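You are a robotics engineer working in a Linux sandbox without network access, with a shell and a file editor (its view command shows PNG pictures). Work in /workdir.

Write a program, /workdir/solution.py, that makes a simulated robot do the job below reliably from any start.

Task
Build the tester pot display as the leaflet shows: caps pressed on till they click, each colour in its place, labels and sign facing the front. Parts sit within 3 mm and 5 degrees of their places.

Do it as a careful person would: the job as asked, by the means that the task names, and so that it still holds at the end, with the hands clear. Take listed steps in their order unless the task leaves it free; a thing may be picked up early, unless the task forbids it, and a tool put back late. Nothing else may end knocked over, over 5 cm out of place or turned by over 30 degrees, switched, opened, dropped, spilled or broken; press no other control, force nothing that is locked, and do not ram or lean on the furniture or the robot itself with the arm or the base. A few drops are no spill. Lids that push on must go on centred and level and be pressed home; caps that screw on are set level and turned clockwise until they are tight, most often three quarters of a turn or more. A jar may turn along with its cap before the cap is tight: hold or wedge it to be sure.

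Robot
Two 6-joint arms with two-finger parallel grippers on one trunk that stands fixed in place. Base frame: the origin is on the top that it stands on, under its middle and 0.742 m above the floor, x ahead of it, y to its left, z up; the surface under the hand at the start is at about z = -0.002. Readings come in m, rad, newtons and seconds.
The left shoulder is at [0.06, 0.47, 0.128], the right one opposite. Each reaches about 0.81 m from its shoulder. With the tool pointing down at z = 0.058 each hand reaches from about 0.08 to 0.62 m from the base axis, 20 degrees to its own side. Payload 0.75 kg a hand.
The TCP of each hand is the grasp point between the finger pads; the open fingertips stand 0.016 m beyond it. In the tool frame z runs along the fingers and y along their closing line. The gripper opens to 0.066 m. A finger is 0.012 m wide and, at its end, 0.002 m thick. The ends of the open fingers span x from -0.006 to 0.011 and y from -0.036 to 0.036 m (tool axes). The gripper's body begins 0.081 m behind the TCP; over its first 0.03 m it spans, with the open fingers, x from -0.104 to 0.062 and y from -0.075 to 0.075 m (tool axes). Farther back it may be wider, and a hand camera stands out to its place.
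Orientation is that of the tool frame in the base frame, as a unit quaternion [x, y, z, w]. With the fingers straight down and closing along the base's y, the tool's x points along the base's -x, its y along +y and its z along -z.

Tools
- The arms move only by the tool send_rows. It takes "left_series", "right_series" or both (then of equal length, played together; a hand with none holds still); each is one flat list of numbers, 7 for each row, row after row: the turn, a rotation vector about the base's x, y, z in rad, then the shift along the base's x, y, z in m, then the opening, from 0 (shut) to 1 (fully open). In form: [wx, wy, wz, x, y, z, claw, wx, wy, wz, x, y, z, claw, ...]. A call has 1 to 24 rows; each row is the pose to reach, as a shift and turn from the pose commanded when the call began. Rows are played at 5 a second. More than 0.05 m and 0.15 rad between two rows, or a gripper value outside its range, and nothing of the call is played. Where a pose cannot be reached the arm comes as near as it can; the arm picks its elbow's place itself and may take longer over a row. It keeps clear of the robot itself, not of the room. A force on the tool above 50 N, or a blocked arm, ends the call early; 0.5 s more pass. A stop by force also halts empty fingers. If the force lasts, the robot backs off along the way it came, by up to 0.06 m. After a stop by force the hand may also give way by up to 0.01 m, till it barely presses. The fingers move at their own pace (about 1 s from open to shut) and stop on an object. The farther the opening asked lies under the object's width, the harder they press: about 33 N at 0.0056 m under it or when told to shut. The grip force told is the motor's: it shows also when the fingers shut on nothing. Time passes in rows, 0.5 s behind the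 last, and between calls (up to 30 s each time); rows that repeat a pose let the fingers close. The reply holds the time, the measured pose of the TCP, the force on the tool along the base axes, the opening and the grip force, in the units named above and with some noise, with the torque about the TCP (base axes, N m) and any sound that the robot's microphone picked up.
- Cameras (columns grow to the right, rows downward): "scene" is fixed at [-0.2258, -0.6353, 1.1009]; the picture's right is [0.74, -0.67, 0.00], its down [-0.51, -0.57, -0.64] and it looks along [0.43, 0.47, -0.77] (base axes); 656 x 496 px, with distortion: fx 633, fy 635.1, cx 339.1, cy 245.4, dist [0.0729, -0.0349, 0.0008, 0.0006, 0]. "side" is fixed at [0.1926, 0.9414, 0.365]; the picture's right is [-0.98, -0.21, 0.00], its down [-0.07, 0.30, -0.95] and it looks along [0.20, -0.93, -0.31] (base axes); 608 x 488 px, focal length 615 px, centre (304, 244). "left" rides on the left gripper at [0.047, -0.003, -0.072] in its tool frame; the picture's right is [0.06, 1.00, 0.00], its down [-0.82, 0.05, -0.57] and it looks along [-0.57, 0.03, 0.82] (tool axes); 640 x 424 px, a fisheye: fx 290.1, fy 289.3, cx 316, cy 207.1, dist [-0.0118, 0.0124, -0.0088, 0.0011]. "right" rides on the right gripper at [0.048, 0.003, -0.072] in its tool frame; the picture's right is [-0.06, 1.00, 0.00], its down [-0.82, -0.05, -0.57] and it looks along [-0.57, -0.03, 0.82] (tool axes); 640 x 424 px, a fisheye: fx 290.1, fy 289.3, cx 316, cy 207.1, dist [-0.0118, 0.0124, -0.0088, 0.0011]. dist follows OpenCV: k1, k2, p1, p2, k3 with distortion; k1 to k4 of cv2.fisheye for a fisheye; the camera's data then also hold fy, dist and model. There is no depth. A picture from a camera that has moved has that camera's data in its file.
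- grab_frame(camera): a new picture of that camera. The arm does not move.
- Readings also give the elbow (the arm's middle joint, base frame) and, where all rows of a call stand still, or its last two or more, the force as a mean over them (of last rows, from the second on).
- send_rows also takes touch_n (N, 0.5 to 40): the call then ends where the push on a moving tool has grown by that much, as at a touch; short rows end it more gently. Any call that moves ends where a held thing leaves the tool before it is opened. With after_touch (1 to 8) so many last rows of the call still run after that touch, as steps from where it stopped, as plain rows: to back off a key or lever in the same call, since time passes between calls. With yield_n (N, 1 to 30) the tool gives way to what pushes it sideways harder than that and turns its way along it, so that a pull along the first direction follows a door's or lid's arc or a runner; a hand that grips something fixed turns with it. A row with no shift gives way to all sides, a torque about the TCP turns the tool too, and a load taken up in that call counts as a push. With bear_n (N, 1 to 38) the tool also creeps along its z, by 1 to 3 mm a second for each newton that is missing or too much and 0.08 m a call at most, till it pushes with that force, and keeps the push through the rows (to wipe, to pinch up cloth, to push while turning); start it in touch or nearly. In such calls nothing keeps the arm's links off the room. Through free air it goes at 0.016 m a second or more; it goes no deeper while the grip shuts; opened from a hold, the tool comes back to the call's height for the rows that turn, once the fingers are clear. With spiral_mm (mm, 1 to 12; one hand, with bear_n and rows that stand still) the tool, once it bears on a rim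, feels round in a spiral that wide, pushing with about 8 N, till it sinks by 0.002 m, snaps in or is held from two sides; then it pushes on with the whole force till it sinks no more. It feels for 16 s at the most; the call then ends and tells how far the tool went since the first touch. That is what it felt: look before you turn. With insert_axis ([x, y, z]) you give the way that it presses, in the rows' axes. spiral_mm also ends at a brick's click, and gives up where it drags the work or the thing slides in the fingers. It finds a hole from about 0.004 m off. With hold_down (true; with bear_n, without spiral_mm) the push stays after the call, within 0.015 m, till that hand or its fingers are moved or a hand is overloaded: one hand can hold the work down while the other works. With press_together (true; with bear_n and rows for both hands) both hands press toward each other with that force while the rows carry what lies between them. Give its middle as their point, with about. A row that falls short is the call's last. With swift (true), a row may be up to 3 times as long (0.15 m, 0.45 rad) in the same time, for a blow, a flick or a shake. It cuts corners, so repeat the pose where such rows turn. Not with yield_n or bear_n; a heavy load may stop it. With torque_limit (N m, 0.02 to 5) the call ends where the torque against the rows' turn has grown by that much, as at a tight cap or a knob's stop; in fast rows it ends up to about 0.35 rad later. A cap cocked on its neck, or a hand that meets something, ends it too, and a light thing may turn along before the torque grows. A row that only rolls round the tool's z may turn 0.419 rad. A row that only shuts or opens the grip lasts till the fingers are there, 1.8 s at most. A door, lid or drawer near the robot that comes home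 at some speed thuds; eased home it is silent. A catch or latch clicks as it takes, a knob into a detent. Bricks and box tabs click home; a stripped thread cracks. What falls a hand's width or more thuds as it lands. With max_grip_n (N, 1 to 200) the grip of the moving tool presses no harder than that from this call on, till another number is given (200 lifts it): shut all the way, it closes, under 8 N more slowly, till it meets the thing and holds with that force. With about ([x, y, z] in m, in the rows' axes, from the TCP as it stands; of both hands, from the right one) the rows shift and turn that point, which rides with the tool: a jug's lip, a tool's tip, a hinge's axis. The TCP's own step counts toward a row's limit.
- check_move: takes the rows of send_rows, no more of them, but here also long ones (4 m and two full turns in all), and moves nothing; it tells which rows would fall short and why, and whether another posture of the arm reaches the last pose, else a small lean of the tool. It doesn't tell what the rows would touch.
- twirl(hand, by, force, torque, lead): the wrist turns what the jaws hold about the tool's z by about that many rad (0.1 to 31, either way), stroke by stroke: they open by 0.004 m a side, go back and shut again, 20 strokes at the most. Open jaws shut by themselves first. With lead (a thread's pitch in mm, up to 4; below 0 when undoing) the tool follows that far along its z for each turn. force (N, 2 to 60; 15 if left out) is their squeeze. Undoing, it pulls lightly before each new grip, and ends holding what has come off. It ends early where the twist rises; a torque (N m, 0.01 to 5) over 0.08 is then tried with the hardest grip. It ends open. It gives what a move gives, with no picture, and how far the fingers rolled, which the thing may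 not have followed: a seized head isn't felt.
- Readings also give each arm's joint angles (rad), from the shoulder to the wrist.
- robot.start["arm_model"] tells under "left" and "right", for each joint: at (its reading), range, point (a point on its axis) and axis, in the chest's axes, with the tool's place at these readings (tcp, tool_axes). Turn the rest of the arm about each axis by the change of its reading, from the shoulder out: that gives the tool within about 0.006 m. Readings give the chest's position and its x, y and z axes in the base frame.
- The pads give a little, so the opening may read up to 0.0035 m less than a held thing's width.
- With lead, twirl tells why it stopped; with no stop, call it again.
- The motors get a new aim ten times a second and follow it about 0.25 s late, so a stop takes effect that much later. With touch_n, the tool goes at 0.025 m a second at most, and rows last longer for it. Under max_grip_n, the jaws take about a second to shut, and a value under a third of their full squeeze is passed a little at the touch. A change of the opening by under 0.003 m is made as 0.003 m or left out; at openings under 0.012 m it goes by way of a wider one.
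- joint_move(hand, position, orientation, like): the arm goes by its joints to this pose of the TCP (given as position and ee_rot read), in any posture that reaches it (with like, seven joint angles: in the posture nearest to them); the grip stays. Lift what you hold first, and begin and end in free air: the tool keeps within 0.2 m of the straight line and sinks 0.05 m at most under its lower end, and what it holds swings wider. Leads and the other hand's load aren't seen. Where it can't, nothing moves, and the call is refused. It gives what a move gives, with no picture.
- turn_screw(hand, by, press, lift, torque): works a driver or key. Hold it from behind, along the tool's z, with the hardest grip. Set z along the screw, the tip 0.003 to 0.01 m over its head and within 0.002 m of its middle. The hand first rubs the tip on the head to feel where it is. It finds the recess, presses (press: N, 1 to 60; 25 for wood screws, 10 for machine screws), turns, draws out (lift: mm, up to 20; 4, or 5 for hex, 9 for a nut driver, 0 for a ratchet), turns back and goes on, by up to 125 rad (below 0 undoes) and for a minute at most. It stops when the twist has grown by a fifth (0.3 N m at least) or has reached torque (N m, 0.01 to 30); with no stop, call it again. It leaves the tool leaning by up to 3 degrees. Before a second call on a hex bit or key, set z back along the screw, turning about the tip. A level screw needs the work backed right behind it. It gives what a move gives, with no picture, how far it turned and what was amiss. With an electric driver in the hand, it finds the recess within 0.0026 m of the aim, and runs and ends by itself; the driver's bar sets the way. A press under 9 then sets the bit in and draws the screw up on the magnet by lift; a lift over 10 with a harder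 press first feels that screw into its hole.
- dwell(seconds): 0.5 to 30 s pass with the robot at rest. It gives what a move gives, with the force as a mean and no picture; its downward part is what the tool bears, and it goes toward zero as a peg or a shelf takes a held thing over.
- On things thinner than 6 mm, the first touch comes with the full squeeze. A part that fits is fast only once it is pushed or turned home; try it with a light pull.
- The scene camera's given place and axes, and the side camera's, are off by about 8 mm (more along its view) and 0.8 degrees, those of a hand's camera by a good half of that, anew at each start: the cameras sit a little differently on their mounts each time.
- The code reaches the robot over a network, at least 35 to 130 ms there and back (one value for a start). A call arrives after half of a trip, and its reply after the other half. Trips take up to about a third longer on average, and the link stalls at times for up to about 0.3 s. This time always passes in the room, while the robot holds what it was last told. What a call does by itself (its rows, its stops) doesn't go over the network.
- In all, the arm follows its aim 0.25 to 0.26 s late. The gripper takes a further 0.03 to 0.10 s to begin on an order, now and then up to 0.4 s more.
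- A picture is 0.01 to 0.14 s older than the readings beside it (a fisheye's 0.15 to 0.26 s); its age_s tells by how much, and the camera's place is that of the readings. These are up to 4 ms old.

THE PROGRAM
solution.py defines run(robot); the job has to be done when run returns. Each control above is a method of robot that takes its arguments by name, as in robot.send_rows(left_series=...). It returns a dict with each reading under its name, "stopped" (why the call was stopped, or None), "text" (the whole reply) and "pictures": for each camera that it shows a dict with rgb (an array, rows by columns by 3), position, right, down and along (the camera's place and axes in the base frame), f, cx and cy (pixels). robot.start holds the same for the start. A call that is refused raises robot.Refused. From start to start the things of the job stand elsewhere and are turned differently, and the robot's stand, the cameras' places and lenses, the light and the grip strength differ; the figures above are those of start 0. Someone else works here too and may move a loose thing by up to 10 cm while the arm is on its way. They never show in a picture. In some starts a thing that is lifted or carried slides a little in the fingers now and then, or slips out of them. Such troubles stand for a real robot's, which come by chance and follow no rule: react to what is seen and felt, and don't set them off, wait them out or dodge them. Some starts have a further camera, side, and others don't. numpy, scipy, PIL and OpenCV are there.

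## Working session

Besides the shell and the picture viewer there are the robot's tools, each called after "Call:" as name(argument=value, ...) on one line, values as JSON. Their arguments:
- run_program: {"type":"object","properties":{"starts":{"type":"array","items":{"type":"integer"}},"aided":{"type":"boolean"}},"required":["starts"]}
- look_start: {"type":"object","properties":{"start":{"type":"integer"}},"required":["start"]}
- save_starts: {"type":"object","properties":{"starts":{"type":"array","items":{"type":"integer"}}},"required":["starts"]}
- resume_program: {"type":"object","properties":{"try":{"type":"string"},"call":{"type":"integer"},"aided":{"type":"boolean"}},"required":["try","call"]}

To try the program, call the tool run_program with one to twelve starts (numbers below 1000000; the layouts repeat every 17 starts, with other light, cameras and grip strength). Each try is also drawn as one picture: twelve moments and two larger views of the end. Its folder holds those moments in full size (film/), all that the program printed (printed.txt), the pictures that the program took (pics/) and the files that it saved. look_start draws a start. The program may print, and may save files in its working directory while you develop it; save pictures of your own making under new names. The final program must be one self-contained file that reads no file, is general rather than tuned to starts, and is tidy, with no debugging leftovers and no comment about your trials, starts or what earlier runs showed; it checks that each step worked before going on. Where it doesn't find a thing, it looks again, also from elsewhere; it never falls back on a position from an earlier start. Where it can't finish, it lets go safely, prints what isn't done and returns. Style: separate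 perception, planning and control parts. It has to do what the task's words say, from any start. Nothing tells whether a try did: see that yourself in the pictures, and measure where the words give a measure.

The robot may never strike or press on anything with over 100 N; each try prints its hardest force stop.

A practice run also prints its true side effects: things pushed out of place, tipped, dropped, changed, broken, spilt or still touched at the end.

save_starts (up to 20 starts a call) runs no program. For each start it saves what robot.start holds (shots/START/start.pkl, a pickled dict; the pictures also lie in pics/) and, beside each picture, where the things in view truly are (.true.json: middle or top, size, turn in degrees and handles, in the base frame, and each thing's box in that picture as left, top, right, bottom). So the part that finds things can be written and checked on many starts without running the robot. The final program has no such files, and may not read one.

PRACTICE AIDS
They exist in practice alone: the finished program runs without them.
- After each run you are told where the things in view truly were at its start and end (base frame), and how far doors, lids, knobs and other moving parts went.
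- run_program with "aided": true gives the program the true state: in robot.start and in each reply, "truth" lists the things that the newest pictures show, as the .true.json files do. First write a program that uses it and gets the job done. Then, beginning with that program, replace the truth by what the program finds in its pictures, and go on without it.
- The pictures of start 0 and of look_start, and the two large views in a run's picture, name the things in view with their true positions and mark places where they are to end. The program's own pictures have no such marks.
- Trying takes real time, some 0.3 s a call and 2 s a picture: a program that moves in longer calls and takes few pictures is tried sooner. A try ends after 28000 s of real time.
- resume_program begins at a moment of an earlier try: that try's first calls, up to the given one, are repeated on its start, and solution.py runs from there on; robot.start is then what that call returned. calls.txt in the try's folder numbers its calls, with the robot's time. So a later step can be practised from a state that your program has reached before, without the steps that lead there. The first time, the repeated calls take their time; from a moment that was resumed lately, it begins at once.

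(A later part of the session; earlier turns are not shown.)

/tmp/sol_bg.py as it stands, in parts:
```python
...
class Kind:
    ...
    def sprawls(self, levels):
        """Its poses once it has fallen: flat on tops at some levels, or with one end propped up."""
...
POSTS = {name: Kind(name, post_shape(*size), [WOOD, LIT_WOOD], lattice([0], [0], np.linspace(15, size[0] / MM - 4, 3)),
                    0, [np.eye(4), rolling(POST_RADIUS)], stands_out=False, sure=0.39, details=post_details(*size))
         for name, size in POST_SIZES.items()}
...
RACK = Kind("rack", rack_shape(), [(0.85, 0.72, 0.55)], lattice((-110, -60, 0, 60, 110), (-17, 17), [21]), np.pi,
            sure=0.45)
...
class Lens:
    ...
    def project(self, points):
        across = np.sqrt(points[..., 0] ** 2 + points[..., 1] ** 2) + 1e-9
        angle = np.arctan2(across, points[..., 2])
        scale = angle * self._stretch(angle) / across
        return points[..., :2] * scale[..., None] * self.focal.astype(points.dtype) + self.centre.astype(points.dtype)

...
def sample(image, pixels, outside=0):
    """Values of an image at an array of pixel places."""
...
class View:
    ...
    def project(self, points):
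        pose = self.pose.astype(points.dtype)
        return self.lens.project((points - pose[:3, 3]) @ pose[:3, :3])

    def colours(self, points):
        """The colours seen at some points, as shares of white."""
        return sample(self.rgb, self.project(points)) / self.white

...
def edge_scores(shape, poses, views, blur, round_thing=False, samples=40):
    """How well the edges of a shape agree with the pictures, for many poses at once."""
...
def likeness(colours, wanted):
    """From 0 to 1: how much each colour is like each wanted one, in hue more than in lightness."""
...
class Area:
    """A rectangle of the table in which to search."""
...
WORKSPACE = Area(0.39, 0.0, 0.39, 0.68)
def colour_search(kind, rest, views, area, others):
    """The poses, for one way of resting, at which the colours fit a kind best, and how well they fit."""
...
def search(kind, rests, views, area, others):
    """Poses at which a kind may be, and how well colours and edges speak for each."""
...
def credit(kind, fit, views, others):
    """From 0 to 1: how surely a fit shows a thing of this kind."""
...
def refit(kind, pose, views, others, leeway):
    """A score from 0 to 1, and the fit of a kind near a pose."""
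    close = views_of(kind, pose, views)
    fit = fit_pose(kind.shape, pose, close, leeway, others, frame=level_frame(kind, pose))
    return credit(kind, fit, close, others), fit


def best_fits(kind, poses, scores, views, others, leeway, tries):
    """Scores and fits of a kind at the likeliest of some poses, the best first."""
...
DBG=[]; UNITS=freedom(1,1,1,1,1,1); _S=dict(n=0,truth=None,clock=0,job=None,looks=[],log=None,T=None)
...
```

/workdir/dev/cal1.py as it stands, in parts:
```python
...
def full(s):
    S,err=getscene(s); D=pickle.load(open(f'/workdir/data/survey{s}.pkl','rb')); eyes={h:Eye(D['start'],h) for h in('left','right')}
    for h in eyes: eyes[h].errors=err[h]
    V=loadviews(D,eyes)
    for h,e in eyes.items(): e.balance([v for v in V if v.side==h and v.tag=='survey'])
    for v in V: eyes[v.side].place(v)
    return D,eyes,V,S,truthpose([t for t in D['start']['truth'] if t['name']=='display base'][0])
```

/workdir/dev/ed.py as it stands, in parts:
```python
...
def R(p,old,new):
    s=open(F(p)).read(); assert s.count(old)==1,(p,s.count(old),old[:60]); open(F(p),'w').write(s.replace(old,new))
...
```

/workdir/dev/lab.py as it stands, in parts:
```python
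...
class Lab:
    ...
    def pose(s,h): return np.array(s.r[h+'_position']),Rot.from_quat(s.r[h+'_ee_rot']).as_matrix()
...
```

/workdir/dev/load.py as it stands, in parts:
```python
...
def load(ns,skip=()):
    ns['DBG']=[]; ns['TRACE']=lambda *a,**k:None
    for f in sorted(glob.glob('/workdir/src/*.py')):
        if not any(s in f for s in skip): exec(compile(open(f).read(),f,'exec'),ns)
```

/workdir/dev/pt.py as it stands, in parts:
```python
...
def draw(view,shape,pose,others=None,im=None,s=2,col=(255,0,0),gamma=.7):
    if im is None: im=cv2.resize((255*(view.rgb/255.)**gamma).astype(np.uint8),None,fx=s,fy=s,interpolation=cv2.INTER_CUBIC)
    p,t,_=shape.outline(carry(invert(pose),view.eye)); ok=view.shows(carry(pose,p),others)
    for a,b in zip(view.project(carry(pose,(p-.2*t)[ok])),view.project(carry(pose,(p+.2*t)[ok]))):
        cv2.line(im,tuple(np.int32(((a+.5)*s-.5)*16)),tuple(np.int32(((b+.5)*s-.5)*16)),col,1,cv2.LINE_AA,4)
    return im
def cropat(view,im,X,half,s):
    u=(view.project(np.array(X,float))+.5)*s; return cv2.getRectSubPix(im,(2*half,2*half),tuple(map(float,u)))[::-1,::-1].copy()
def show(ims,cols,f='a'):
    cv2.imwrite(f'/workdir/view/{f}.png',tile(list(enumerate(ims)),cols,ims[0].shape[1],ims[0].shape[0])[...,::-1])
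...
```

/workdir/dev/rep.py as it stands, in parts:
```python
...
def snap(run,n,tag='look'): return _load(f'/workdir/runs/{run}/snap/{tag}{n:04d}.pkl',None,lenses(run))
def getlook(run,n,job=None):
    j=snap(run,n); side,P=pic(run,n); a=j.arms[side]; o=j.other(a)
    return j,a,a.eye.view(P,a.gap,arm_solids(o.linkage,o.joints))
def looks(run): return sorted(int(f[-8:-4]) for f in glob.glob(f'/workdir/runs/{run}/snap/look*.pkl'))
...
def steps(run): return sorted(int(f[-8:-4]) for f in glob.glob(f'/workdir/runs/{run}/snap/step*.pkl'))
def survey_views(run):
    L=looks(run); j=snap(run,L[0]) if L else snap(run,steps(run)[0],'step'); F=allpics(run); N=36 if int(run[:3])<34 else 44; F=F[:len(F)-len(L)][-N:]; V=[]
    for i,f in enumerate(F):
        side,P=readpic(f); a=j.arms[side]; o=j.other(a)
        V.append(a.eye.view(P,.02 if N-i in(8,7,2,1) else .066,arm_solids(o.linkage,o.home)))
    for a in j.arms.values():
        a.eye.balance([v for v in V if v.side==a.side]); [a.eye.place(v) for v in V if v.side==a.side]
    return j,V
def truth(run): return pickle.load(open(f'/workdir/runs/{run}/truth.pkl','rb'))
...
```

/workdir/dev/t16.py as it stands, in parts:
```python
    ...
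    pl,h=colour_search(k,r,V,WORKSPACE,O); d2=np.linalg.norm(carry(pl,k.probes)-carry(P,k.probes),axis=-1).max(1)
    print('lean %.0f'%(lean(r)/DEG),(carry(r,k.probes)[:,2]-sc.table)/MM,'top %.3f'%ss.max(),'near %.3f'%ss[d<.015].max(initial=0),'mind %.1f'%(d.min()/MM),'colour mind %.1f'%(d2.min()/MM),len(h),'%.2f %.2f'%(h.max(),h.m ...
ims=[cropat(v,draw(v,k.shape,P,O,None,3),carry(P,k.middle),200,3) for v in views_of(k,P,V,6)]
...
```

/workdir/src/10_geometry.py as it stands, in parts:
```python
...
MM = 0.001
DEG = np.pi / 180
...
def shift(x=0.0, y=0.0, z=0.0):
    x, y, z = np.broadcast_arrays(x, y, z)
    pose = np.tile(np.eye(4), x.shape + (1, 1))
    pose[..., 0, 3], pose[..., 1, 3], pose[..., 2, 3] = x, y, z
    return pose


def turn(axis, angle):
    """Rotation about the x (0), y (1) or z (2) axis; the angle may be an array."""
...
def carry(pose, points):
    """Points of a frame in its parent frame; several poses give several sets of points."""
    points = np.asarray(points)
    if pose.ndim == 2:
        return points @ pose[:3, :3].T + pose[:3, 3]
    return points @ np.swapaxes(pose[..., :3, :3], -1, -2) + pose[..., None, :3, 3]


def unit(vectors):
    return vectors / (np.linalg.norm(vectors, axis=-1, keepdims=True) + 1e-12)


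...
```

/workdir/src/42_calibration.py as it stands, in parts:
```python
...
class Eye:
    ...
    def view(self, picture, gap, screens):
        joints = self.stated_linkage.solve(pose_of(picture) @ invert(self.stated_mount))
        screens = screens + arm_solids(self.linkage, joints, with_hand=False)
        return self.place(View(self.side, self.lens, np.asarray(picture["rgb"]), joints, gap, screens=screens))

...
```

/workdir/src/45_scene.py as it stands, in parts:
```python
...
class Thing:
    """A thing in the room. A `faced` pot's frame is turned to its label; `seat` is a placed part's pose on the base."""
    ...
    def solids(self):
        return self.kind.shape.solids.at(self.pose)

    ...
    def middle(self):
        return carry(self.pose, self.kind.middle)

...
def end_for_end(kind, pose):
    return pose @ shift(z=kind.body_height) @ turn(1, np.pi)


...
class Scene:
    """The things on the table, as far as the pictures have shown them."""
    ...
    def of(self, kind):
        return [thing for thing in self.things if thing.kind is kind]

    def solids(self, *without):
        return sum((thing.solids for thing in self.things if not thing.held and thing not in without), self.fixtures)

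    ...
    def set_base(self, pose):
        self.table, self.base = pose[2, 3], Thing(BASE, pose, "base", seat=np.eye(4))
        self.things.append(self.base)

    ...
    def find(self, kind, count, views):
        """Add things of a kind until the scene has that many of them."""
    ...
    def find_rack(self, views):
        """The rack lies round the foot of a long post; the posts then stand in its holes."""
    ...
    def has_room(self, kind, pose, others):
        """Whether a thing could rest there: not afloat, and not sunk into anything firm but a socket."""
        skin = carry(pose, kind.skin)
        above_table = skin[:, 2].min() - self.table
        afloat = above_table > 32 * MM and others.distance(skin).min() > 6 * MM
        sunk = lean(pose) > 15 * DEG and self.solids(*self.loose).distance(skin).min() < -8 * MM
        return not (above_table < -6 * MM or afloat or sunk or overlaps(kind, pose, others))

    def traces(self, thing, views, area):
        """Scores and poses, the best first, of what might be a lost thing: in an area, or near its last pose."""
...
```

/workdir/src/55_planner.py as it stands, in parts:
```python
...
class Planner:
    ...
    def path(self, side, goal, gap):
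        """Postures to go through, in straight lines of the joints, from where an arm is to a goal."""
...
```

View /workdir/view/a.png

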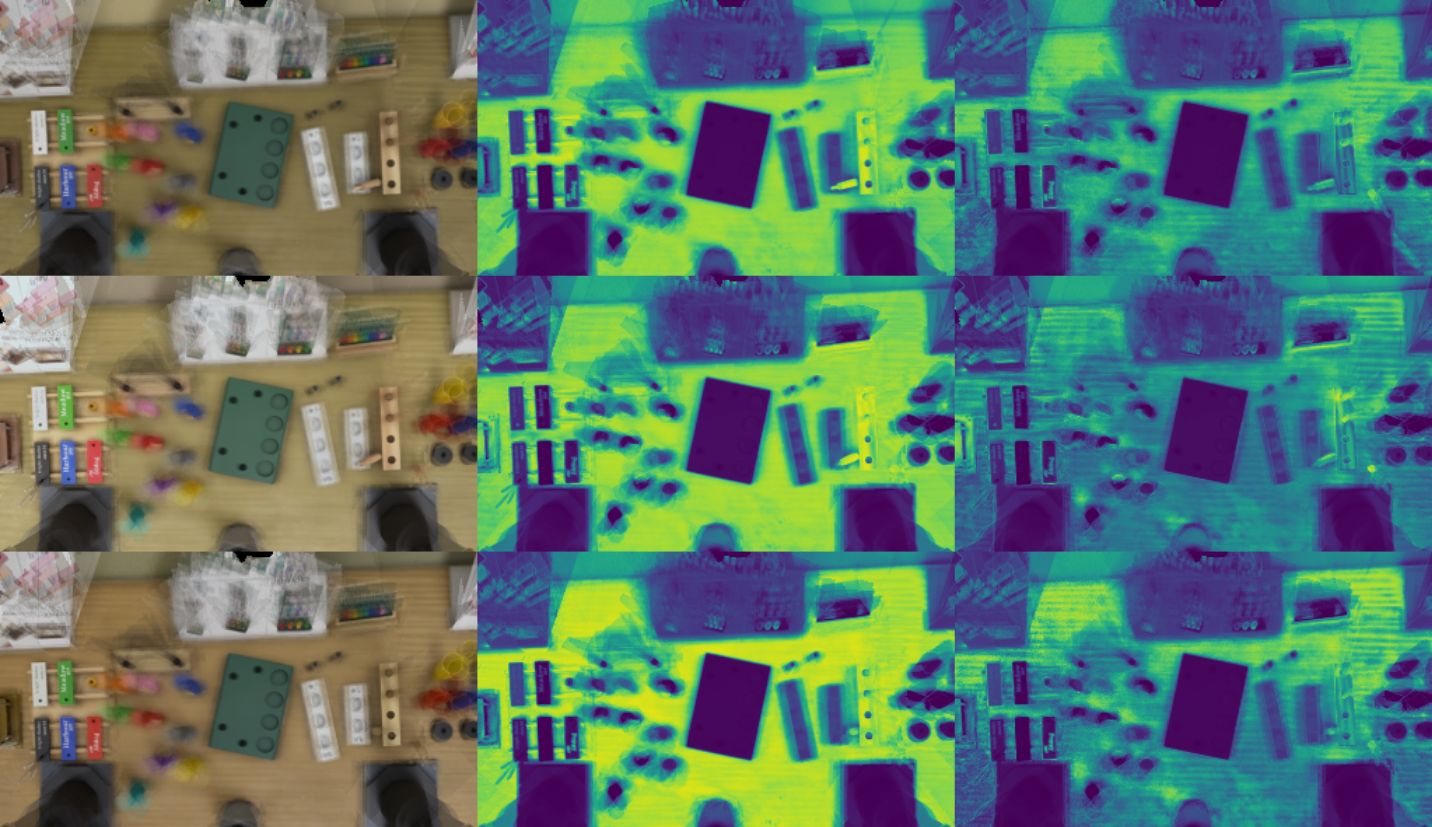

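```bash
cd /workdir && grep -n "def balance" -A22 src/*.py | cut -d- -f3- ; ls data | head -50; for r in runs/0{34,35,36,37,38,39,40}*; do n=$(grep -c "traces" $r/trace.txt 2>/dev/null); [ "$n" != 0 ] && echo $r $(grep "traces" $r/trace.txt | sed -E 's/.*traces ([a-z ]+).*/\1/' | sort | uniq -c | tr '\n' ' '); done
```

```text
src/42_calibration.py:73:    def balance(self, views):
        """Take the lightest of the nearly colourless pixels for white, and note the table's colour."""
        pixels = np.concatenate([view.rgb[::4, ::4][view.clear[::4, ::4] > 0] for view in views])
        pixels = pixels[(pixels.max(1) < 250) & (pixels.min(1) > 0.75 * pixels.max(1))]
        self.white = np.median(pixels[pixels.min(1) >= np.percentile(pixels.min(1), 85)], 0).astype(np.float32)
        points = lattice(range(120, 520, 15), range(-560, 560, 15), [0])
        pixels = np.concatenate([sample(view.rgb, view.project(points[view.shows(points)])) for view in views])
        self.table = np.median(pixels, 0) / self.white

    def sight_fingers(self, views, search=False):
        """Fit the fingers' edges in pictures of one opening; gives their pose in the camera's frame."""
        mount, shape, pose = self.mount, finger_shape(views[0].gap), np.eye(4)
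        close_ups = [View(self.side, self.lens, view.rgb, None, view.gap, mount, clear=self.disc) for view in views]
        if search:
            trials = shift(*grid((12 * MM, 2 * MM), (12 * MM, 2 * MM), (22 * MM, 2 * MM)))
            pose = trials[edge_scores(shape, trials, close_ups, blur=5, samples=60).argmax()]
        fit = fit_pose(shape, pose, close_ups, freedom(6, 6, 10, 0.6, 0.6, 0.6), reaches=(14, 8, 4, 2),
                       expected=np.eye(4), frame=mount, wobble=self.STEADY * np.sqrt(len(views)))
        if search:
            self.errors[6:12] = to_twist(invert(self.stated_mount) @ invert(fit.pose) @ mount)
        fit.pose = invert(mount) @ fit.pose
        return fit

cal0.pkl
cal1.pkl
cal10.pkl
cal11.pkl
cal12.pkl
cal13.pkl
cal14.pkl
cal15.pkl
cal16.pkl
cal2.pkl
cal3.pkl
cal4.pkl
cal5.pkl
cal6.pkl
cal7.pkl
cal8.pkl
cal9.pkl
col.pkl
labels.pkl
mounts.pkl
scene0.pkl
scene1.pkl
scene10.pkl
scene11.pkl
scene12.pkl
scene13.pkl
scene14.pkl
scene15.pkl
scene16.pkl
scene2.pkl
scene3.pkl
scene4.pkl
scene5.pkl
scene6.pkl
scene7.pkl
scene8.pkl
scene9.pkl
survey0.pkl
survey1.pkl
survey10.pkl
survey11.pkl
survey12.pkl
survey13.pkl
survey14.pkl
survey15.pkl
survey16.pkl
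survey2.pkl
survey3.pkl
survey4.pkl
survey5.pkl
runs/034_start0
runs/035_start12 2 red 2 short post
runs/035_start14 2 orange
runs/035_start16 2 pink
runs/035_start4 2 short post
runs/035_start8 2 red 2 short shelf
runs/036_start18 2 orange
runs/036_start19 2 pink
runs/036_start20 2 pink 2 yellow
runs/036_start22 2 cap
runs/036_start24 2 short shelf
runs/036_start26 2 short post
runs/037_start34 4 red 2 short post
runs/037_start35 2 green 2 red 2 short post
runs/037_start36 2 green 2 orange
runs/037_start37 2 cap 2 long post 2 orange 2 purple 5 short post 2 short shelf 2 sign 28 sign
runs/037_start38 1 long shelf 24 long shelf 2 orange 6 short post
runs/037_start39 2 long shelf 2 short post 2 yellow
runs/038_start39 2 cap 4 long shelf 6 teal 24 teal
runs/039_start40 2 arch 2 cap 2 long post 2 long shelf 2 purple 2 short post 2 teal
runs/039_start41 4 blue 2 cap 1 grey 31 grey 2 long post 2 long shelf 2 short post
runs/039_start42 2 orange 2 red 64 short post
runs/039_start43 2 arch 2 blue 6 cap 2 long post 2 long shelf 4 short post 2 teal
runs/039_start44 33 cap 2 long shelf 2 orange 4 short post
runs/039_start45 2 blue 2 cap 2 green 2 long post 2 short post 5 short shelf 21 short shelf
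runs/039_start46 66 short post
runs/039_start47 2 red 2 short post
runs/040_start48 2 arch
runs/040_start51 2 red
runs/040_start53 2 yellow
runs/040_start54 8 yellowgrep: runs/034_start0/trace.txt: No such file or directory
```

```bash
cd /workdir && sed -n '/^class View/,/^class EdgeEvidence/p' src/30_view.py | head -75; grep -n "\.table" src/30_view.py src/40_search.py src/42_calibration.py; for r in runs/0{35,36,37,38,39,40}*; do grep "traces \(short\|long\) post" $r/trace.txt | awk -v r=$r '$6>0.39{print r,$1,$4,$6,$7,$8,$9,$10}' ; done; python - <<'E'
import pickle
for r in('039_start42','039_start46'):
    a,b=pickle.load(open(f'/workdir/runs/{r}/truth.pkl','rb')); print(r,a is None,len(b))
    print({str(t) for n,T in b[-60:] for t in T if t['name']=='short post'})
E
```

```text
class View:
    """One picture of a hand camera, with the arm's state at that moment."""
    side: str
    lens: Lens
    rgb: np.ndarray
    read_joints: np.ndarray
    gap: float
    pose: np.ndarray = None
    tool: np.ndarray = None
    clear: np.ndarray = None
    white: np.ndarray = None
    table: np.ndarray = None
    screens: Solids = field(default_factory=Solids)
    edge_fields: dict = field(default_factory=dict)

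    @property
    def eye(self):
        return self.pose[:3, 3]

    def project(self, points):
        pose = self.pose.astype(points.dtype)
        return self.lens.project((points - pose[:3, 3]) @ pose[:3, :3])

    def colours(self, points):
        """The colours seen at some points, as shares of white."""
        return sample(self.rgb, self.project(points)) / self.white

    def shows(self, points, others=None):
        """Which points are in the picture, with nothing in front of them."""
        seen = sample(self.clear, self.project(points)) > 254
        screens = self.screens if others is None else self.screens + others
        seen[seen] = ~screens.hide(self.eye, points[seen])
        return seen


class EdgeEvidence:
src/40_search.py:27:            agreement *= 1 - 0.8 * np.exp((unit(colours + 0.03) @ unit(view.table + 0.03) - 1) / 0.025 ** 2)[:, None]
src/42_calibration.py:32:        self.white, self.table = np.full(3, 220, np.float32), np.array(WOOD)
src/42_calibration.py:70:        view.clear, view.white, view.table = self.clear_of_fingers(view.gap), self.white, self.table
src/42_calibration.py:80:        self.table = np.median(pixels, 0) / self.white
runs/035_start12 201 short 0.63 [268.6 -407.7 3.9] 71
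runs/035_start12 214 short 0.66 [268.8 -407.7 3.8] 71
runs/035_start4 214 short 0.44 [563.5 -557.8 -4.2] 0
runs/036_start26 214 short 0.54 [634.7 -349.2 -3.9] 0
runs/037_start34 560 short 0.51 [171.5 -342.0 8.9] 91
runs/037_start34 573 short 0.59 [171.3 -342.2 8.4] 90
runs/037_start35 515 short 0.58 [386.3 -412.4 8.3] 90
runs/037_start37 572 short 0.55 [361.4 -473.5 0.6] 90
runs/037_start37 1094 long 0.58 [441.9 -253.0 -0.5] 79
runs/037_start37 1109 long 0.66 [441.7 -252.8 -0.2] 80
runs/037_start38 538 short 0.52 [234.2 -163.6 5.8] 79
runs/037_start38 552 short 0.60 [233.9 -163.6 5.6] 79
runs/037_start39 531 short 0.53 [275.9 -163.1 -0.6] 89
runs/037_start39 543 short 0.62 [276.9 -162.3 -0.5] 90
runs/039_start40 426 short 0.49 [411.8 -214.4 3.5] 89
runs/039_start40 440 short 0.61 [411.8 -214.0 4.3] 90
runs/039_start40 1083 long 0.58 [457.1 -159.1 -5.3] 0
runs/039_start40 1097 long 0.59 [457.1 -158.8 -5.4] 0
runs/039_start41 413 short 0.56 [127.0 -178.7 0.7] 90
runs/039_start41 425 short 0.68 [127.0 -178.3 0.4] 90
runs/039_start41 949 long 0.69 [420.5 -186.9 0.6] 90
runs/039_start43 214 short 0.57 [634.7 -348.9 -4.8] 0
runs/039_start43 391 short 0.49 [459.1 -66.2 4.5] 88
runs/039_start43 405 short 0.58 [459.3 -65.3 5.7] 90
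runs/039_start43 1155 long 0.41 [279.5 -277.3 6.3] 92
runs/039_start44 481 short 0.40 [410.5 -102.0 10.0] 100
runs/039_start44 495 short 0.58 [414.4 -98.0 -0.3] 90
runs/039_start44 520 short 0.49 [414.5 -98.3 0.3] 90
runs/039_start44 535 short 0.49 [414.7 -98.2 0.1] 90
runs/039_start45 468 short 0.59 [456.1 -278.9 -1.5] 87
runs/039_start45 483 short 0.64 [456.5 -280.2 0.5] 90
runs/039_start45 1091 long 0.68 [455.1 -368.3 0.4] 90
runs/039_start47 478 short 0.52 [383.5 -547.4 4.7] 92
runs/039_start47 491 short 0.59 [383.4 -547.8 3.1] 90
039_start42 False 278
{"{'name': 'short post', 'centre': [-0.015, -0.082, 0.01], 'size': [0.02, 0.02, 0.077], 'yaw': -36.0, 'tilt': 90, 'foot_top_z': [-0.002, 0.022]}", "{'name': 'short post', 'centre': [0.222, 0.039, 0.049], 'size': [0.02, 0.02, 0.077], 'yaw': -38.0, 'tilt': 0, 'foot_top_z': [0.01, 0.087]}"}
039_start46 False 265
{"{'name': 'short post', 'centre': [0.235, -0.01, 0.044], 'size': [0.02, 0.02, 0.077], 'yaw': -146.0, 'tilt': 0, 'foot_top_z': [0.005, 0.082]}", "{'name': 'short post', 'centre': [0.344, -0.225, 0.015], 'size': [0.02, 0.02, 0.077], 'yaw': -167.0, 'tilt': 90, 'foot_top_z': [0.003, 0.027]}"}
```

```bash
cd /workdir/dev && cat > pc.py <<'E'
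"""cases of lying posts"""
from rep import *
import re
def cases():
    for run in('043_start63','035_start12'):
        j,V=survey_views(run); k=POSTS['short post']; sc=j.scene
        sc.things=[t for t in sc.things if not(t.kind is k and t.pose[1,3]>-.45)]
        c=[.255,-.365,.015]
        P=max((refit(k,shift(*c)@turn(2,y*DEG)@turn(1,80*DEG)@shift(*-k.middle),V,sc.solids(),sc.LYING) for y in(90,105,120)),key=lambda e:e[0])[1].pose
        yield run+' survey',sc,k,V,WORKSPACE,P
        if '63' in run: yield run+' over',sc,k,[getlook(run,n)[2] for n in looks(run)[:6]],Area(.2,-.3,.2),P
    for run,n,m in [('039_start46',390,None),('037_start34',560,573),('037_start37',1094,1109),('037_start38',538,552),('037_start39',531,543),('039_start40',426,440),('039_start41',413,425),('039_start43',391,405),('039_start44',481,495),('039_start45',468,483),('039_start47',478,491),('037_start35',None,515),('037_start37',None,572),('039_start41',None,949),('039_start43',None,1155),('039_start45',None,1091)]:
        L=looks(run); tr=[(int(l.split()[0]),l) for l in open(f'/workdir/runs/{run}/trace.txt') if 'traces' in l]
        if n is None: n=max(a for a,l in tr if a<m)
        name=re.search('traces (\w+ post)',dict(tr)[n])[1]; k=POSTS[name]
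        ns=[x for x in L if x<=n][-3:]; V=[getlook(run,x)[2] for x in ns]; sc=snap(run,ns[-1]).scene; lost=next(t for t in sc.lost if t.kind is k)
        if m:
            at=np.array(re.search(r'\[(.*?)\]',dict(tr)[m])[1].split(),float)*MM
            P=min((t.pose for t in snap(run,min(x for x in L if x>m)).scene.of(k)),key=lambda p:np.linalg.norm(p[:3,3]-at))
        else: P=max((refit(k,shift(.344+dx,-.225+dy,.015)@turn(2,y*DEG)@turn(1,90*DEG)@shift(*-k.middle),V,sc.solids(),sc.LYING) for y in range(0,360,20) for dx,dy in[(0,0)]),key=lambda e:e[0])[1].pose
        yield '%s %d %s'%(run,n,name[:5]),sc,k,V,Area(*lost.middle[:2],.2),P
if __name__=='__main__':
    G=credit.__globals__; old=G['colour_agreement']
    def variant(win,hue,light,depth=.8,keep=0):
        def f(points,views,wanted,shun=False):
            if not shun: return old(points,views,wanted)
            points=points.astype(np.float32); total,count=np.zeros((len(points),len(wanted))),np.full((len(points),1),.3)
            for v in views:
                near=np.flatnonzero(np.linalg.norm(points-v.eye,axis=1)<.55); near=near[sample(v.clear,v.project(points[near]))>254]
                c=v.colours(points[near]); a=likeness(c,wanted)
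                if ('m',win) not in v.edge_fields: v.edge_fields['m',win]=cv2.medianBlur(v.rgb,win)
                b=sample(v.edge_fields['m',win],v.project(points[near]))/v.white+.03; c=c+.03
                a*=1-depth*np.exp(((unit(c)*unit(b)).sum(1)-1)/hue**2-(np.log(c.sum(1)/b.sum(1))/light)**2)[:,None]
                if keep: a*=1-keep*np.exp((unit(c)@unit(v.table+.03)-1)/.025**2)[:,None]
                total[near]+=a; count[near]+=1
            return total/count
        return f
    VS={'old':old,'m91 .04 .15':variant(91,.04,.15),'m91 .06 .2':variant(91,.06,.2),'m61 .06 .2':variant(61,.06,.2),'m121 .06 .2':variant(121,.06,.2),'m91 .06 .12':variant(91,.06,.12),'m91 .04 .25':variant(91,.04,.25)}
    print(list(VS))
    for name,sc,k,V,area,P in cases():
        O=sc.solids(); rests=shift(z=sc.table)@k.sprawls([0,11*MM]); r=min(rests,key=lambda r:np.abs(carry(r,k.probes)[:,2]-carry(P,k.probes)[:,2]).sum()); out=[]
        for f in VS.values():
            G['colour_agreement']=f; pl,h=colour_search(k,r,V,area,O); d=np.linalg.norm((carry(pl,k.probes)-carry(P,k.probes))[...,:2],axis=-1).max(1)
            out.append('%6s'%(np.flatnonzero(d<.004)[0] if (d<.004).any() else '-'))
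        G['colour_agreement']=old; print('%-26s'%name,*out,flush=True)
E
python pc.py 2>&1 | grep -v Warn
```

```text
  name=re.search('traces (\w+ post)',dict(tr)[n])[1]; k=POSTS[name]
['old', 'm91 .04 .15', 'm91 .06 .2', 'm61 .06 .2', 'm121 .06 .2', 'm91 .06 .12', 'm91 .04 .25']
043_start63 survey              -    112   1086    387   1675    175    743
043_start63 over                -      2     12     14     13      2     13
035_start12 survey              -   4879  20378   6659      -   8520   9301
039_start46 390 short           -    346    557    305   1673    441   1161
Traceback (most recent call last):
  File "/workdir/dev/pc.py", line 40, in <module>
    for name,sc,k,V,area,P in cases():
                              ~~~~~^^
  File "/workdir/dev/pc.py", line 19, in cases
    P=min((t.pose for t in snap(run,min(x for x in L if x>m)).scene.of(k)),key=lambda p:np.linalg.norm(p[:3,3]-at))
                                    ~~~^^^^^^^^^^^^^^^^^^^^^
ValueError: min() iterable argument is empty
```

```bash
cd /workdir/dev && sed -i "s/snap(run,min(x for x in L if x>m))/snap(run,min([x for x in L if x>m]+L[-1:]))/; s/search('traces/search(r'traces/" pc.py && sed -i "s/VS={'old':old,.*/VS={'old':old,**{str(a):variant(*a) for a in[(91,.04,.15),(71,.04,.15),(55,.04,.15),(71,.03,.1),(71,.025,.15),(71,.04,.08),(71,.04,.15,.8,.4)]}}/" pc.py && python pc.py 2>&1 | grep -v Warn
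```

```text
['old', '(91, 0.04, 0.15)', '(71, 0.04, 0.15)', '(55, 0.04, 0.15)', '(71, 0.03, 0.1)', '(71, 0.025, 0.15)', '(71, 0.04, 0.08)', '(71, 0.04, 0.15, 0.8, 0.4)']
043_start63 survey              -    112    102    119     53     59     64     16
043_start63 over                -      2      6     11      1      4      1     34
035_start12 survey              -   4879   2480    976    285    349    616   1599
039_start46 390 short           -    346    160    182    189    234    197   2976
037_start34 560 short         135     28     23     21     65     62     46     27
037_start37 1094 long           -    118     14      2      1     22      1     58
037_start38 538 short          21    169    314    152    237    225    279     44
037_start39 531 short          32     16     17     18     29     28     26     19
039_start40 426 short         657      6      9      6     15     26      7     18
039_start41 413 short         144    157    148    130    179    171    172    131
039_start43 391 short         541     91     99     92    207    208    239    121
039_start44 481 short        4693     91    161     15    134    149    160    448
039_start45 468 short          90     93     82     75     96    101     93     74
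039_start47 478 short        7202    745    666    519   2020   1413   2260   1017
037_start35 501 short           -    430    110     87    118     96    114    224
Traceback (most recent call last):
  File "/workdir/dev/pc.py", line 16, in cases
    ns=[x for x in L if x<=n][-3:]; V=[getlook(run,x)[2] for x in ns]; sc=snap(run,ns[-1]).scene; lost=next(t for t in sc.lost if t.kind is k)
                                                                                                       ~~~~^^^^^^^^^^^^^^^^^^^^^^^^^^^^^^^^^^^
StopIteration

The above exception was the direct cause of the following exception:

Traceback (most recent call last):
  File "/workdir/dev/pc.py", line 40, in <module>
    for name,sc,k,V,area,P in cases():
                              ~~~~~^^
RuntimeError: generator raised StopIteration
```

```bash
cd /workdir/dev && cat ed.py && python - <<'E'
from ed import *
R('10','from dataclasses import dataclass, field, replace\n','from dataclasses import dataclass, field, replace\nfrom functools import cached_property\n')
R('30','''        return self.pose[:3, 3]

    def project(self, points):
        pose = self.pose.astype''','''        return self.pose[:3, 3]

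    @cached_property
    def backdrop(self):
        """The picture without its small things."""
        return cv2.medianBlur(self.rgb, 61)

    def project(self, points):
        pose = self.pose.astype''')
R('40','''def colour_agreement(points, views, wanted, shun_table=False):
    """For each point and wanted colour, how well the pictures agree that it has this colour."""
''','''def blending(view, points):
    """From 0 to 1: how much the colour at each point is like that of its surroundings."""
    here, around = (sample(image, view.project(points)) / view.white + 0.03 for image in (view.rgb, view.backdrop))
    hue, lightness = 1 - (unit(here) * unit(around)).sum(1), np.log(here.sum(1) / around.sum(1))
    return np.exp(-hue / 0.035 ** 2 - (lightness / 0.12) ** 2)


def colour_agreement(points, views, wanted, shun_backdrop=False):
    """For each point and wanted colour, how well the pictures agree that it has this colour."""
''')
R('40','''        if shun_table:
            agreement *= 1 - 0.8 * np.exp((unit(colours + 0.03) @ unit(view.table + 0.03) - 1) / 0.025 ** 2)[:, None]
''','''        if shun_backdrop:
            agreement *= 1 - 0.8 * blending(view, points[near])[:, None]
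''')
E
grep -n "def sample" -A12 ../src/30_view.py; grep -n "def view" -A8 ../src/42_calibration.py
sed -i "s/lost=next(t for t in sc.lost if t.kind is k)/lost=next((t for t in sc.lost if t.kind is k),None)\n        if lost is None: continue/" pc.py
cat > t18.py <<'E'
from pc import *
for name,sc,k,V,area,P in cases():
    t=time.time(); T=sc.traces(Thing(k,None,k.name),V,area); d=[np.linalg.norm(carry(p,k.probes)-carry(P,k.probes),axis=1).max()/MM for s,p in T]
    print('%-26s'%name,'best %.2f off %.0f'%(T[0][0],d[0]),'best false %.2f'%max([s for (s,p),x in zip(T,d) if np.linalg.norm(carry(p,k.middle)-carry(P,k.middle))>.03]+[0]),'%.0fs'%(time.time()-t),flush=True)
E
cat > t19.py <<'E'
from rep import *
for d in sorted(sum((glob.glob(f'/workdir/runs/{p}*') for p in sys.argv[1:]),[])):
    run=os.path.basename(d)
    try: j,V=survey_views(run); ref=snap(run,steps(run)[0],'step').scene if steps(run) else j.scene
    except Exception as e: print(run,'skip',repr(e)[:40]); continue
    sc=Scene(); sc.set_base(ref.base.pose); sc.fixtures=ref.fixtures; W=[RACK,*POSTS.values()]; sc.things+=[t for t in ref.things[1:] if t.kind not in W]
    t0=time.time(); sc.find_rack(V); sc.find(POSTS['short post'],2,V)
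    print(run,[(k.name[:5],len(sc.of(k)),len(ref.of(k)),round(max([min([np.linalg.norm(a.middle-b.middle) for b in ref.of(k)]+[1])/MM for a in sc.of(k)]+[0]),1).__float__()) for k in W],'%.0fs'%(time.time()-t0),[l.split('stock')[1].strip() for l in open(d+'/trace.txt') if 'stock' in l],flush=True)
E
export OMP_NUM_THREADS=1 OPENBLAS_NUM_THREADS=1; python t19.py 035 036 039 040 > /tmp/t19.txt 2>&1 & python t18.py; wait; cat /tmp/t19.txt
```

```text
"""tiny edit helper: R(file prefix, old, new)"""
import glob
def F(p): return glob.glob(f'/workdir/src/{p}*')[0]
def R(p,old,new):
    s=open(F(p)).read(); assert s.count(old)==1,(p,s.count(old),old[:60]); open(F(p),'w').write(s.replace(old,new))
def B(p,start,end,new):
    """replace from start up to (not including) end; end None = rest"""
    s=open(F(p)).read(); assert s.count(start)==1,(p,s.count(start),start); i=s.index(start); k=len(s) if end is None else s.index(end,i+1)
    open(F(p),'w').write(s[:i]+new+s[k:])
50:def sample(image, pixels, outside=0):
51-    """Values of an image at an array of pixel places."""
52-    flat = np.asarray(pixels, np.float32).reshape(-1, 2)
53-    count = len(flat)
54-    rows = np.resize(flat, (count // 1024 + 1, 1024, 2)) if count else np.zeros((1, 1024, 2), np.float32)
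55-    values = cv2.remap(image, rows, None, cv2.INTER_LINEAR, borderValue=outside)
56-    return values.reshape((-1,) + image.shape[2:])[:count].reshape(np.shape(pixels)[:-1] + image.shape[2:])
57-
58-
59-@dataclass(eq=False)
60-class View:
61-    """One picture of a hand camera, with the arm's state at that moment."""
62-    side: str
61:    def view(self, picture, gap, screens):
62-        joints = self.stated_linkage.solve(pose_of(picture) @ invert(self.stated_mount))
63-        screens = screens + arm_solids(self.linkage, joints, with_hand=False)
64-        return self.place(View(self.side, self.lens, np.asarray(picture["rgb"]), joints, gap, screens=screens))
65-
66-    def place(self, view):
67-        """Give a view the camera pose that follows from the errors known so far."""
68-        view.tool = self.linkage.tool(view.read_joints + self.offsets)
69-        view.pose = view.tool @ self.mount
043_start63 survey         best 0.61 off 0 best false 0.29 57s
043_start63 over           best 0.63 off 0 best false 0.26 9s
035_start12 survey         best 0.63 off 3 best false 0.27 54s
039_start46 390 short      best 0.32 off 28 best false 0.25 5s
037_start34 560 short      best 0.51 off 1 best false 0.31 5s
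037_start37 1094 long      best 0.58 off 0 best false 0.22 7s
037_start38 538 short      best 0.53 off 1 best false 0.18 6s
037_start39 531 short      best 0.53 off 2 best false 0.23 6s
039_start40 426 short      best 0.49 off 1 best false 0.26 6s
039_start41 413 short      best 0.56 off 1 best false 0.20 5s
039_start43 391 short      best 0.48 off 1 best false 0.24 6s
039_start44 481 short      best 0.40 off 9 best false 0.13 6s
039_start45 468 short      best 0.59 off 2 best false 0.25 5s
039_start47 478 short      best 0.27 off 30 best false 0.22 6s
037_start35 501 short      best 0.34 off 5 best false 0.20 6s
039_start41 937 long       best 0.24 off 42 best false 0.19 6s
039_start43 1140 long      best 0.37 off 16 best false 0.20 7s
039_start45 1079 long      best 0.31 off 35 best false 0.20 7s
035_start11 [('rack', 1, 1, 0.1), ('short', 2, 2, 0.1), ('long ', 2, 2, 0.1)] 12s ['[] []']
035_start12 [('rack', 1, 1, 0.1), ('short', 1, 2, 0.1), ('long ', 2, 2, 0.1)] 12s ["['short post'] []"]
035_start13 [('rack', 1, 1, 0.0), ('short', 2, 2, 0.1), ('long ', 2, 2, 0.1)] 12s ['[] []']
035_start14 [('rack', 1, 1, 0.2), ('short', 2, 2, 0.2), ('long ', 2, 2, 0.3)] 12s ['[] []']
035_start15 [('rack', 1, 1, 0.1), ('short', 2, 2, 0.1), ('long ', 2, 2, 0.1)] 12s ['[] []']
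035_start16 [('rack', 1, 1, 0.1), ('short', 2, 2, 0.1), ('long ', 2, 2, 0.1)] 12s ['[] []']
035_start4 [('rack', 1, 1, 0.1), ('short', 1, 2, 0.1), ('long ', 2, 2, 0.1)] 12s ["['short post'] []"]
035_start8 [('rack', 1, 1, 0.1), ('short', 2, 2, 0.1), ('long ', 2, 2, 0.1)] 13s ['[] []']
036_start17 [('rack', 1, 1, 0.1), ('short', 2, 2, 0.1), ('long ', 2, 2, 0.1)] 12s ['[] []']
036_start18 [('rack', 1, 1, 0.0), ('short', 2, 2, 0.0), ('long ', 2, 2, 0.0)] 12s ["[] ['green']"]
036_start19 [('rack', 1, 1, 0.1), ('short', 2, 2, 0.1), ('long ', 2, 2, 0.2)] 12s ['[] []']
036_start20 [('rack', 1, 1, 0.1), ('short', 2, 2, 0.1), ('long ', 2, 2, 0.2)] 12s ['[] []']
036_start21 [('rack', 1, 1, 0.2), ('short', 2, 2, 0.3), ('long ', 2, 2, 0.2)] 13s ['[] []']
036_start22 [('rack', 1, 1, 0.1), ('short', 2, 2, 0.0), ('long ', 2, 2, 0.1)] 12s ['[] []']
036_start23 [('rack', 1, 1, 0.2), ('short', 2, 2, 0.2), ('long ', 2, 2, 0.2)] 12s ['[] []']
036_start24 [('rack', 1, 1, 0.2), ('short', 2, 2, 0.2), ('long ', 2, 2, 0.2)] 12s ['[] []']
036_start26 [('rack', 1, 1, 0.1), ('short', 1, 2, 0.1), ('long ', 2, 2, 0.1)] 12s ["['short post'] []"]
036_start28 [('rack', 1, 1, 0.2), ('short', 2, 2, 0.2), ('long ', 2, 2, 0.2)] 12s ['[] []']
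036_start30 [('rack', 1, 1, 0.1), ('short', 2, 2, 0.1), ('long ', 2, 2, 0.1)] 12s ['[] []']
036_start32 [('rack', 1, 1, 0.2), ('short', 2, 2, 0.3), ('long ', 2, 2, 0.2)] 12s ['[] []']
039_start40 [('rack', 1, 1, 0.0), ('short', 2, 2, 0.0), ('long ', 2, 2, 0.1)] 12s ['[] []']
039_start41 [('rack', 1, 1, 0.1), ('short', 2, 2, 0.1), ('long ', 2, 2, 0.1)] 11s ['[] []']
039_start42 [('rack', 1, 1, 0.1), ('short', 2, 2, 0.2), ('long ', 2, 2, 0.1)] 12s ['[] []']
039_start43 [('rack', 1, 1, 0.1), ('short', 1, 2, 0.1), ('long ', 2, 2, 0.1)] 12s ["['short post'] []"]
039_start44 [('rack', 1, 1, 0.1), ('short', 2, 2, 0.1), ('long ', 2, 2, 0.1)] 13s ['[] []']
039_start45 [('rack', 1, 1, 0.1), ('short', 2, 2, 0.1), ('long ', 2, 2, 0.1)] 12s ['[] []']
039_start46 [('rack', 1, 1, 0.2), ('short', 2, 2, 0.3), ('long ', 2, 2, 0.2)] 11s ['[] []']
039_start47 [('rack', 1, 1, 0.1), ('short', 2, 2, 0.2), ('long ', 2, 2, 0.2)] 12s ["[] ['purple']"]
040_start48 [('rack', 1, 1, 0.1), ('short', 2, 2, 0.1), ('long ', 2, 2, 0.2)] 12s ['[] []']
040_start49 [('rack', 1, 1, 0.1), ('short', 2, 2, 0.1), ('long ', 2, 2, 0.2)] 12s ['[] []']
040_start50 [('rack', 1, 1, 0.2), ('short', 2, 2, 0.2), ('long ', 2, 2, 0.2)] 12s ['[] []']
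040_start51 [('rack', 1, 1, 0.2), ('short', 2, 2, 0.2), ('long ', 2, 2, 0.2)] 12s ['[] []']
040_start52 [('rack', 1, 1, 0.1), ('short', 2, 2, 0.1), ('long ', 2, 2, 0.1)] 12s ['[] []']
040_start53 [('rack', 1, 1, 0.2), ('short', 2, 2, 0.2), ('long ', 2, 2, 0.2)] 12s ['[] []']
040_start54 [('rack', 1, 1, 0.0), ('short', 2, 2, 0.1), ('long ', 2, 2, 0.1)] 11s ['[] []']
040_start55 [('rack', 1, 1, 0.2), ('short', 2, 2, 0.1), ('long ', 2, 2, 0.1)] 12s ['[] []']
040_start56 [('rack', 1, 1, 0.2), ('short', 2, 2, 0.2), ('long ', 2, 2, 0.1)] 12s ['[] []']
040_start57 [('rack', 1, 1, 0.0), ('short', 2, 2, 0.1), ('long ', 2, 2, 0.1)] 12s ['[] []']
040_start58 [('rack', 1, 1, 0.4), ('short', 2, 2, 0.3), ('long ', 2, 2, 0.3)] 12s ['[] []']
040_start59 [('rack', 1, 1, 0.3), ('short', 2, 2, 0.3), ('long ', 2, 2, 0.3)] 12s ['[] []']
```

```bash
cd /workdir/dev && cat > t20.py <<'E'
from pc import *
ims=[]
for name,sc,k,V,area,P in cases():
    if not any(x in name for x in('start46','start47','937','1079','1140','start35')): continue
    O=sc.solids(); s,f=refit(k,P,V,O,sc.LYING); print(name,'true %.2f'%s,fmt(DBG[-1]))
    ps,ss=search(k,shift(z=sc.table)@k.sprawls([0,11*MM]),V,area,O); d=np.linalg.norm(carry(ps,k.probes)-carry(P,k.probes),axis=-1).max(1); o=np.argsort(-ss)
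    print('   top',np.round(ss[o[:6]],3),np.round(d[o[:6]]/MM),'near %.3f'%ss[d<.006].max(initial=0),'at true',[round(float(edge_scores(x,P[None],V,2.5)[0]),2) for x in(k.shape,*k.details)])
    T=sc.traces(Thing(k,None,k.name),V,area)
    ims+=[cropat(v,draw(v,k.shape,T[0][1],O,draw(v,k.shape,P,O,None,2),2,(0,0,255)),carry(P,k.middle),125,2) for v in V]
show(ims,6)
E
python t20.py
```

```text
039_start46 390 short true 0.44 (0.72 0.31 0.68 0.09 0.13)
   top [0.12 0.12 0.11 0.11 0.11 0.11] [ 65.  61.  57. 307. 306.  61.] near 0.094 at true [0.22, 0.07, 0.04]
039_start47 478 short true 0.54 (0.69 0.42 0.65 0.30 0.21)
   top [0.23 0.2  0.17 0.17 0.14 0.14] [10.  9. 12. 29. 27. 28.] near 0.090 at true [0.33, 0.27, 0.08]
037_start35 501 short true 0.39 (0.62 0.35 0.79 0.15 0.09)
   top [0.14 0.14 0.13 0.13 0.12 0.12] [11. 11.  8.  9. 11. 25.] near 0.053 at true [0.25, 0.1, 0.04]
039_start41 937 long  true 0.44 (0.73 0.57 0.81 0.37 0.11)
   top [0.13 0.11 0.11 0.1  0.1  0.1 ] [41. 44. 39. 43. 42. 97.] near 0.043 at true [0.58, 0.4, -0.01]
039_start43 1140 long  true 0.41 (0.69 0.44 0.63 0.18 0.09)
   top [0.14 0.13 0.13 0.13 0.12 0.12] [103.  26. 104.  93.  29.  35.] near 0.054 at true [0.37, 0.24, 0.02]
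039_start45 1079 long  true 0.52 (0.68 0.52 0.84 0.41 0.13)
   top [0.14 0.13 0.11 0.11 0.1  0.1 ] [ 40.  38. 101. 151.  39.  98.] near 0.050 at true [0.49, 0.35, -0.0]
```

View /workdir/view/a.png

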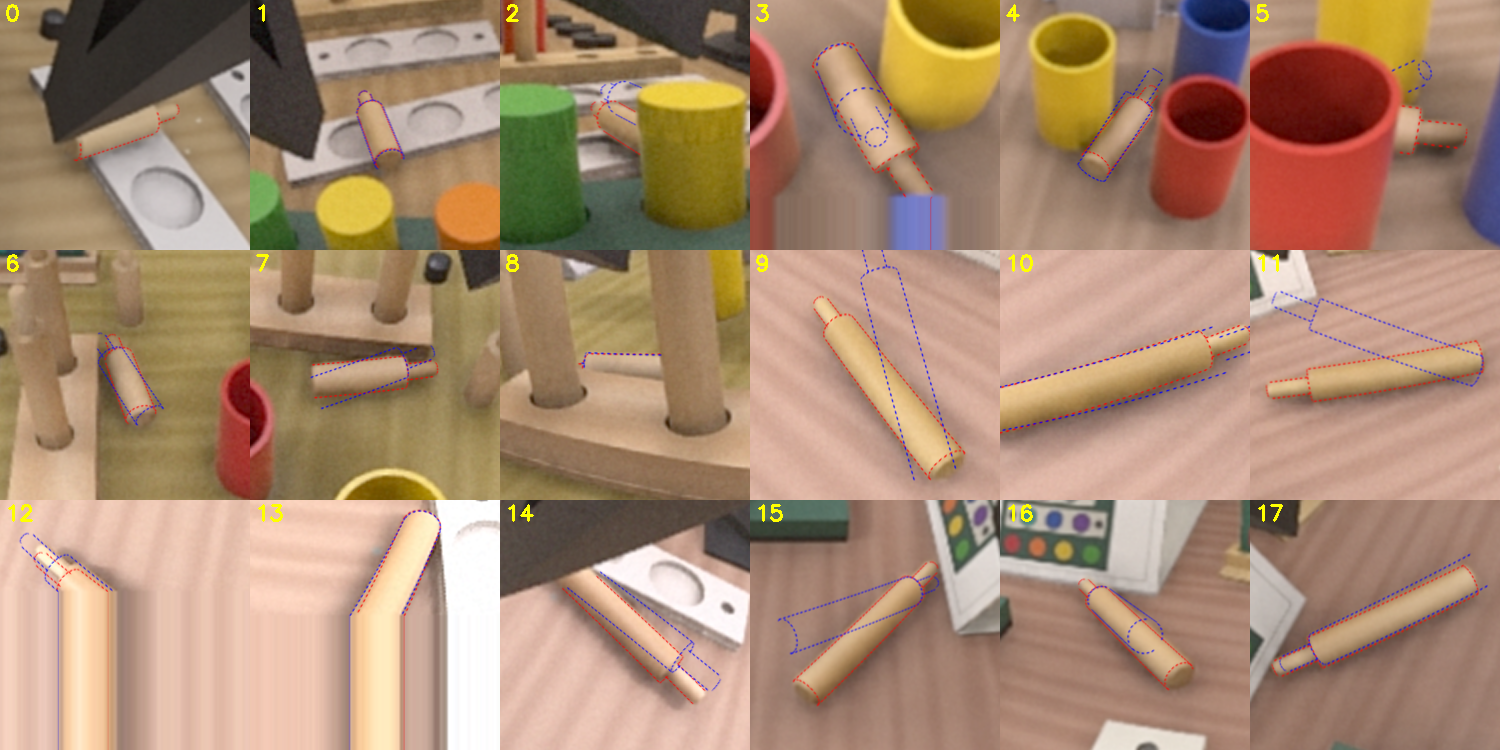

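```bash
cd /workdir/dev && cat > t21.py <<'E'
from pc import *
half=int(sys.argv[1])
VS={'min':lambda e,p,r:np.minimum(e,.05+2*np.minimum(p,r)),
    'sum':lambda e,p,r:np.minimum(e,.05+p+r),
    'half':lambda e,p,r:(e+np.minimum(e,.05+2*np.minimum(p,r)))/2,
    'mean':lambda e,p,r:(e+p+r)/3,
    'mean2':lambda e,p,r:(2*e+p+r)/4,
    'plain':lambda e,p,r:e}
print(list(VS))
for i,(name,sc,k,V,area,P) in enumerate(cases()):
    if i%2!=half and i!=2-half*0 or (i==2 and half==0): continue
    O=sc.solids(); rows=[]
    for rest in shift(z=sc.table)@k.sprawls([0,11*MM]):
        pl,h=colour_search(k,rest,V,area,O); rt=abs(rest[2,2])>.999; e=edge_scores(k.shape,pl,V,2.5,rt,samples=30); b=np.argsort(-e*np.sqrt(h))[:2000]
        rows.append((pl[b],h[b],e[b],*(edge_scores(x,pl[b],V,2.5,rt) for x in k.details)))
    pl,h,e,p,r=map(np.concatenate,zip(*rows)); out=[]
    for f in VS.values():
        F=best_fits(k,pl,f(e,p,r)*np.sqrt(h),V,O,sc.LYING,6); F+=[refit(k,end_for_end(k,x.pose),V,O,sc.LYING) for _,x in F if x.support>.4]
        s,x=max([a for a in F if sc.has_room(k,a[1].pose,O)],key=lambda a:a[0]); out.append('%.2f %3.0f |'%(s,np.linalg.norm(carry(x.pose,k.probes)-carry(P,k.probes),axis=1).max()/MM))
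    print('%-26s'%name,*out,flush=True)
E
export OMP_NUM_THREADS=1 OPENBLAS_NUM_THREADS=1; python t21.py 0 > /tmp/t0.txt 2>&1 & python t21.py 1; wait; cat /tmp/t0.txt
```

```text
['min', 'sum', 'half', 'mean', 'mean2', 'plain']
043_start63 over           0.65   0 | 0.65   0 | 0.65   0 | 0.65   0 | 0.65   0 | 0.65   0 |
035_start12 survey         0.65   3 | 0.65   3 | 0.65   3 | 0.65   3 | 0.65   3 | 0.65   3 |
039_start46 390 short      0.27 126 | 0.26  79 | 0.41   0 | 0.14 346 | 0.40   0 | 0.42   0 |
037_start37 1094 long      0.60   0 | 0.60   0 | 0.60   0 | 0.60   0 | 0.60   0 | 0.60   0 |
037_start39 531 short      0.55   2 | 0.55   2 | 0.55   2 | 0.55   2 | 0.55   2 | 0.55   2 |
039_start41 413 short      0.58   1 | 0.59   1 | 0.59   1 | 0.59   1 | 0.59   1 | 0.59   1 |
039_start44 481 short      0.42   9 | 0.42   9 | 0.42   9 | 0.42   9 | 0.42   8 | 0.42   9 |
039_start47 478 short      0.29  30 | 0.54   0 | 0.29  30 | 0.09  46 | 0.09  46 | 0.54   0 |
039_start41 937 long       0.26  42 | 0.09  25 | 0.45   0 | 0.45   0 | 0.45   0 | 0.45   0 |
039_start45 1079 long      0.33  35 | 0.33  35 | 0.52   1 | 0.52   1 | 0.52   1 | 0.52   1 |
['min', 'sum', 'half', 'mean', 'mean2', 'plain']
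043_start63 survey         0.63   0 | 0.63   0 | 0.63   0 | 0.63   0 | 0.63   0 | 0.63   0 |
037_start34 560 short      0.53   1 | 0.14 250 | 0.53   0 | 0.22  81 | 0.53   1 | 0.53   1 |
037_start38 538 short      0.55   1 | 0.55   1 | 0.55   1 | 0.55   1 | 0.55   1 | 0.55   1 |
039_start40 426 short      0.51   1 | 0.51   1 | 0.51   1 | 0.51   1 | 0.51   1 | 0.51   1 |
039_start43 391 short      0.50   1 | 0.51   1 | 0.51   1 | 0.51   1 | 0.51   1 | 0.51   1 |
039_start45 468 short      0.61   2 | 0.61   2 | 0.61   2 | 0.61   2 | 0.61   2 | 0.61   2 |
037_start35 501 short      0.36   5 | 0.25   1 | 0.34  47 | 0.25   1 | 0.39   0 | 0.43   0 |
039_start43 1140 long      0.39  16 | 0.38   6 | 0.40   6 | 0.41   5 | 0.40   6 | 0.43   6 |
```

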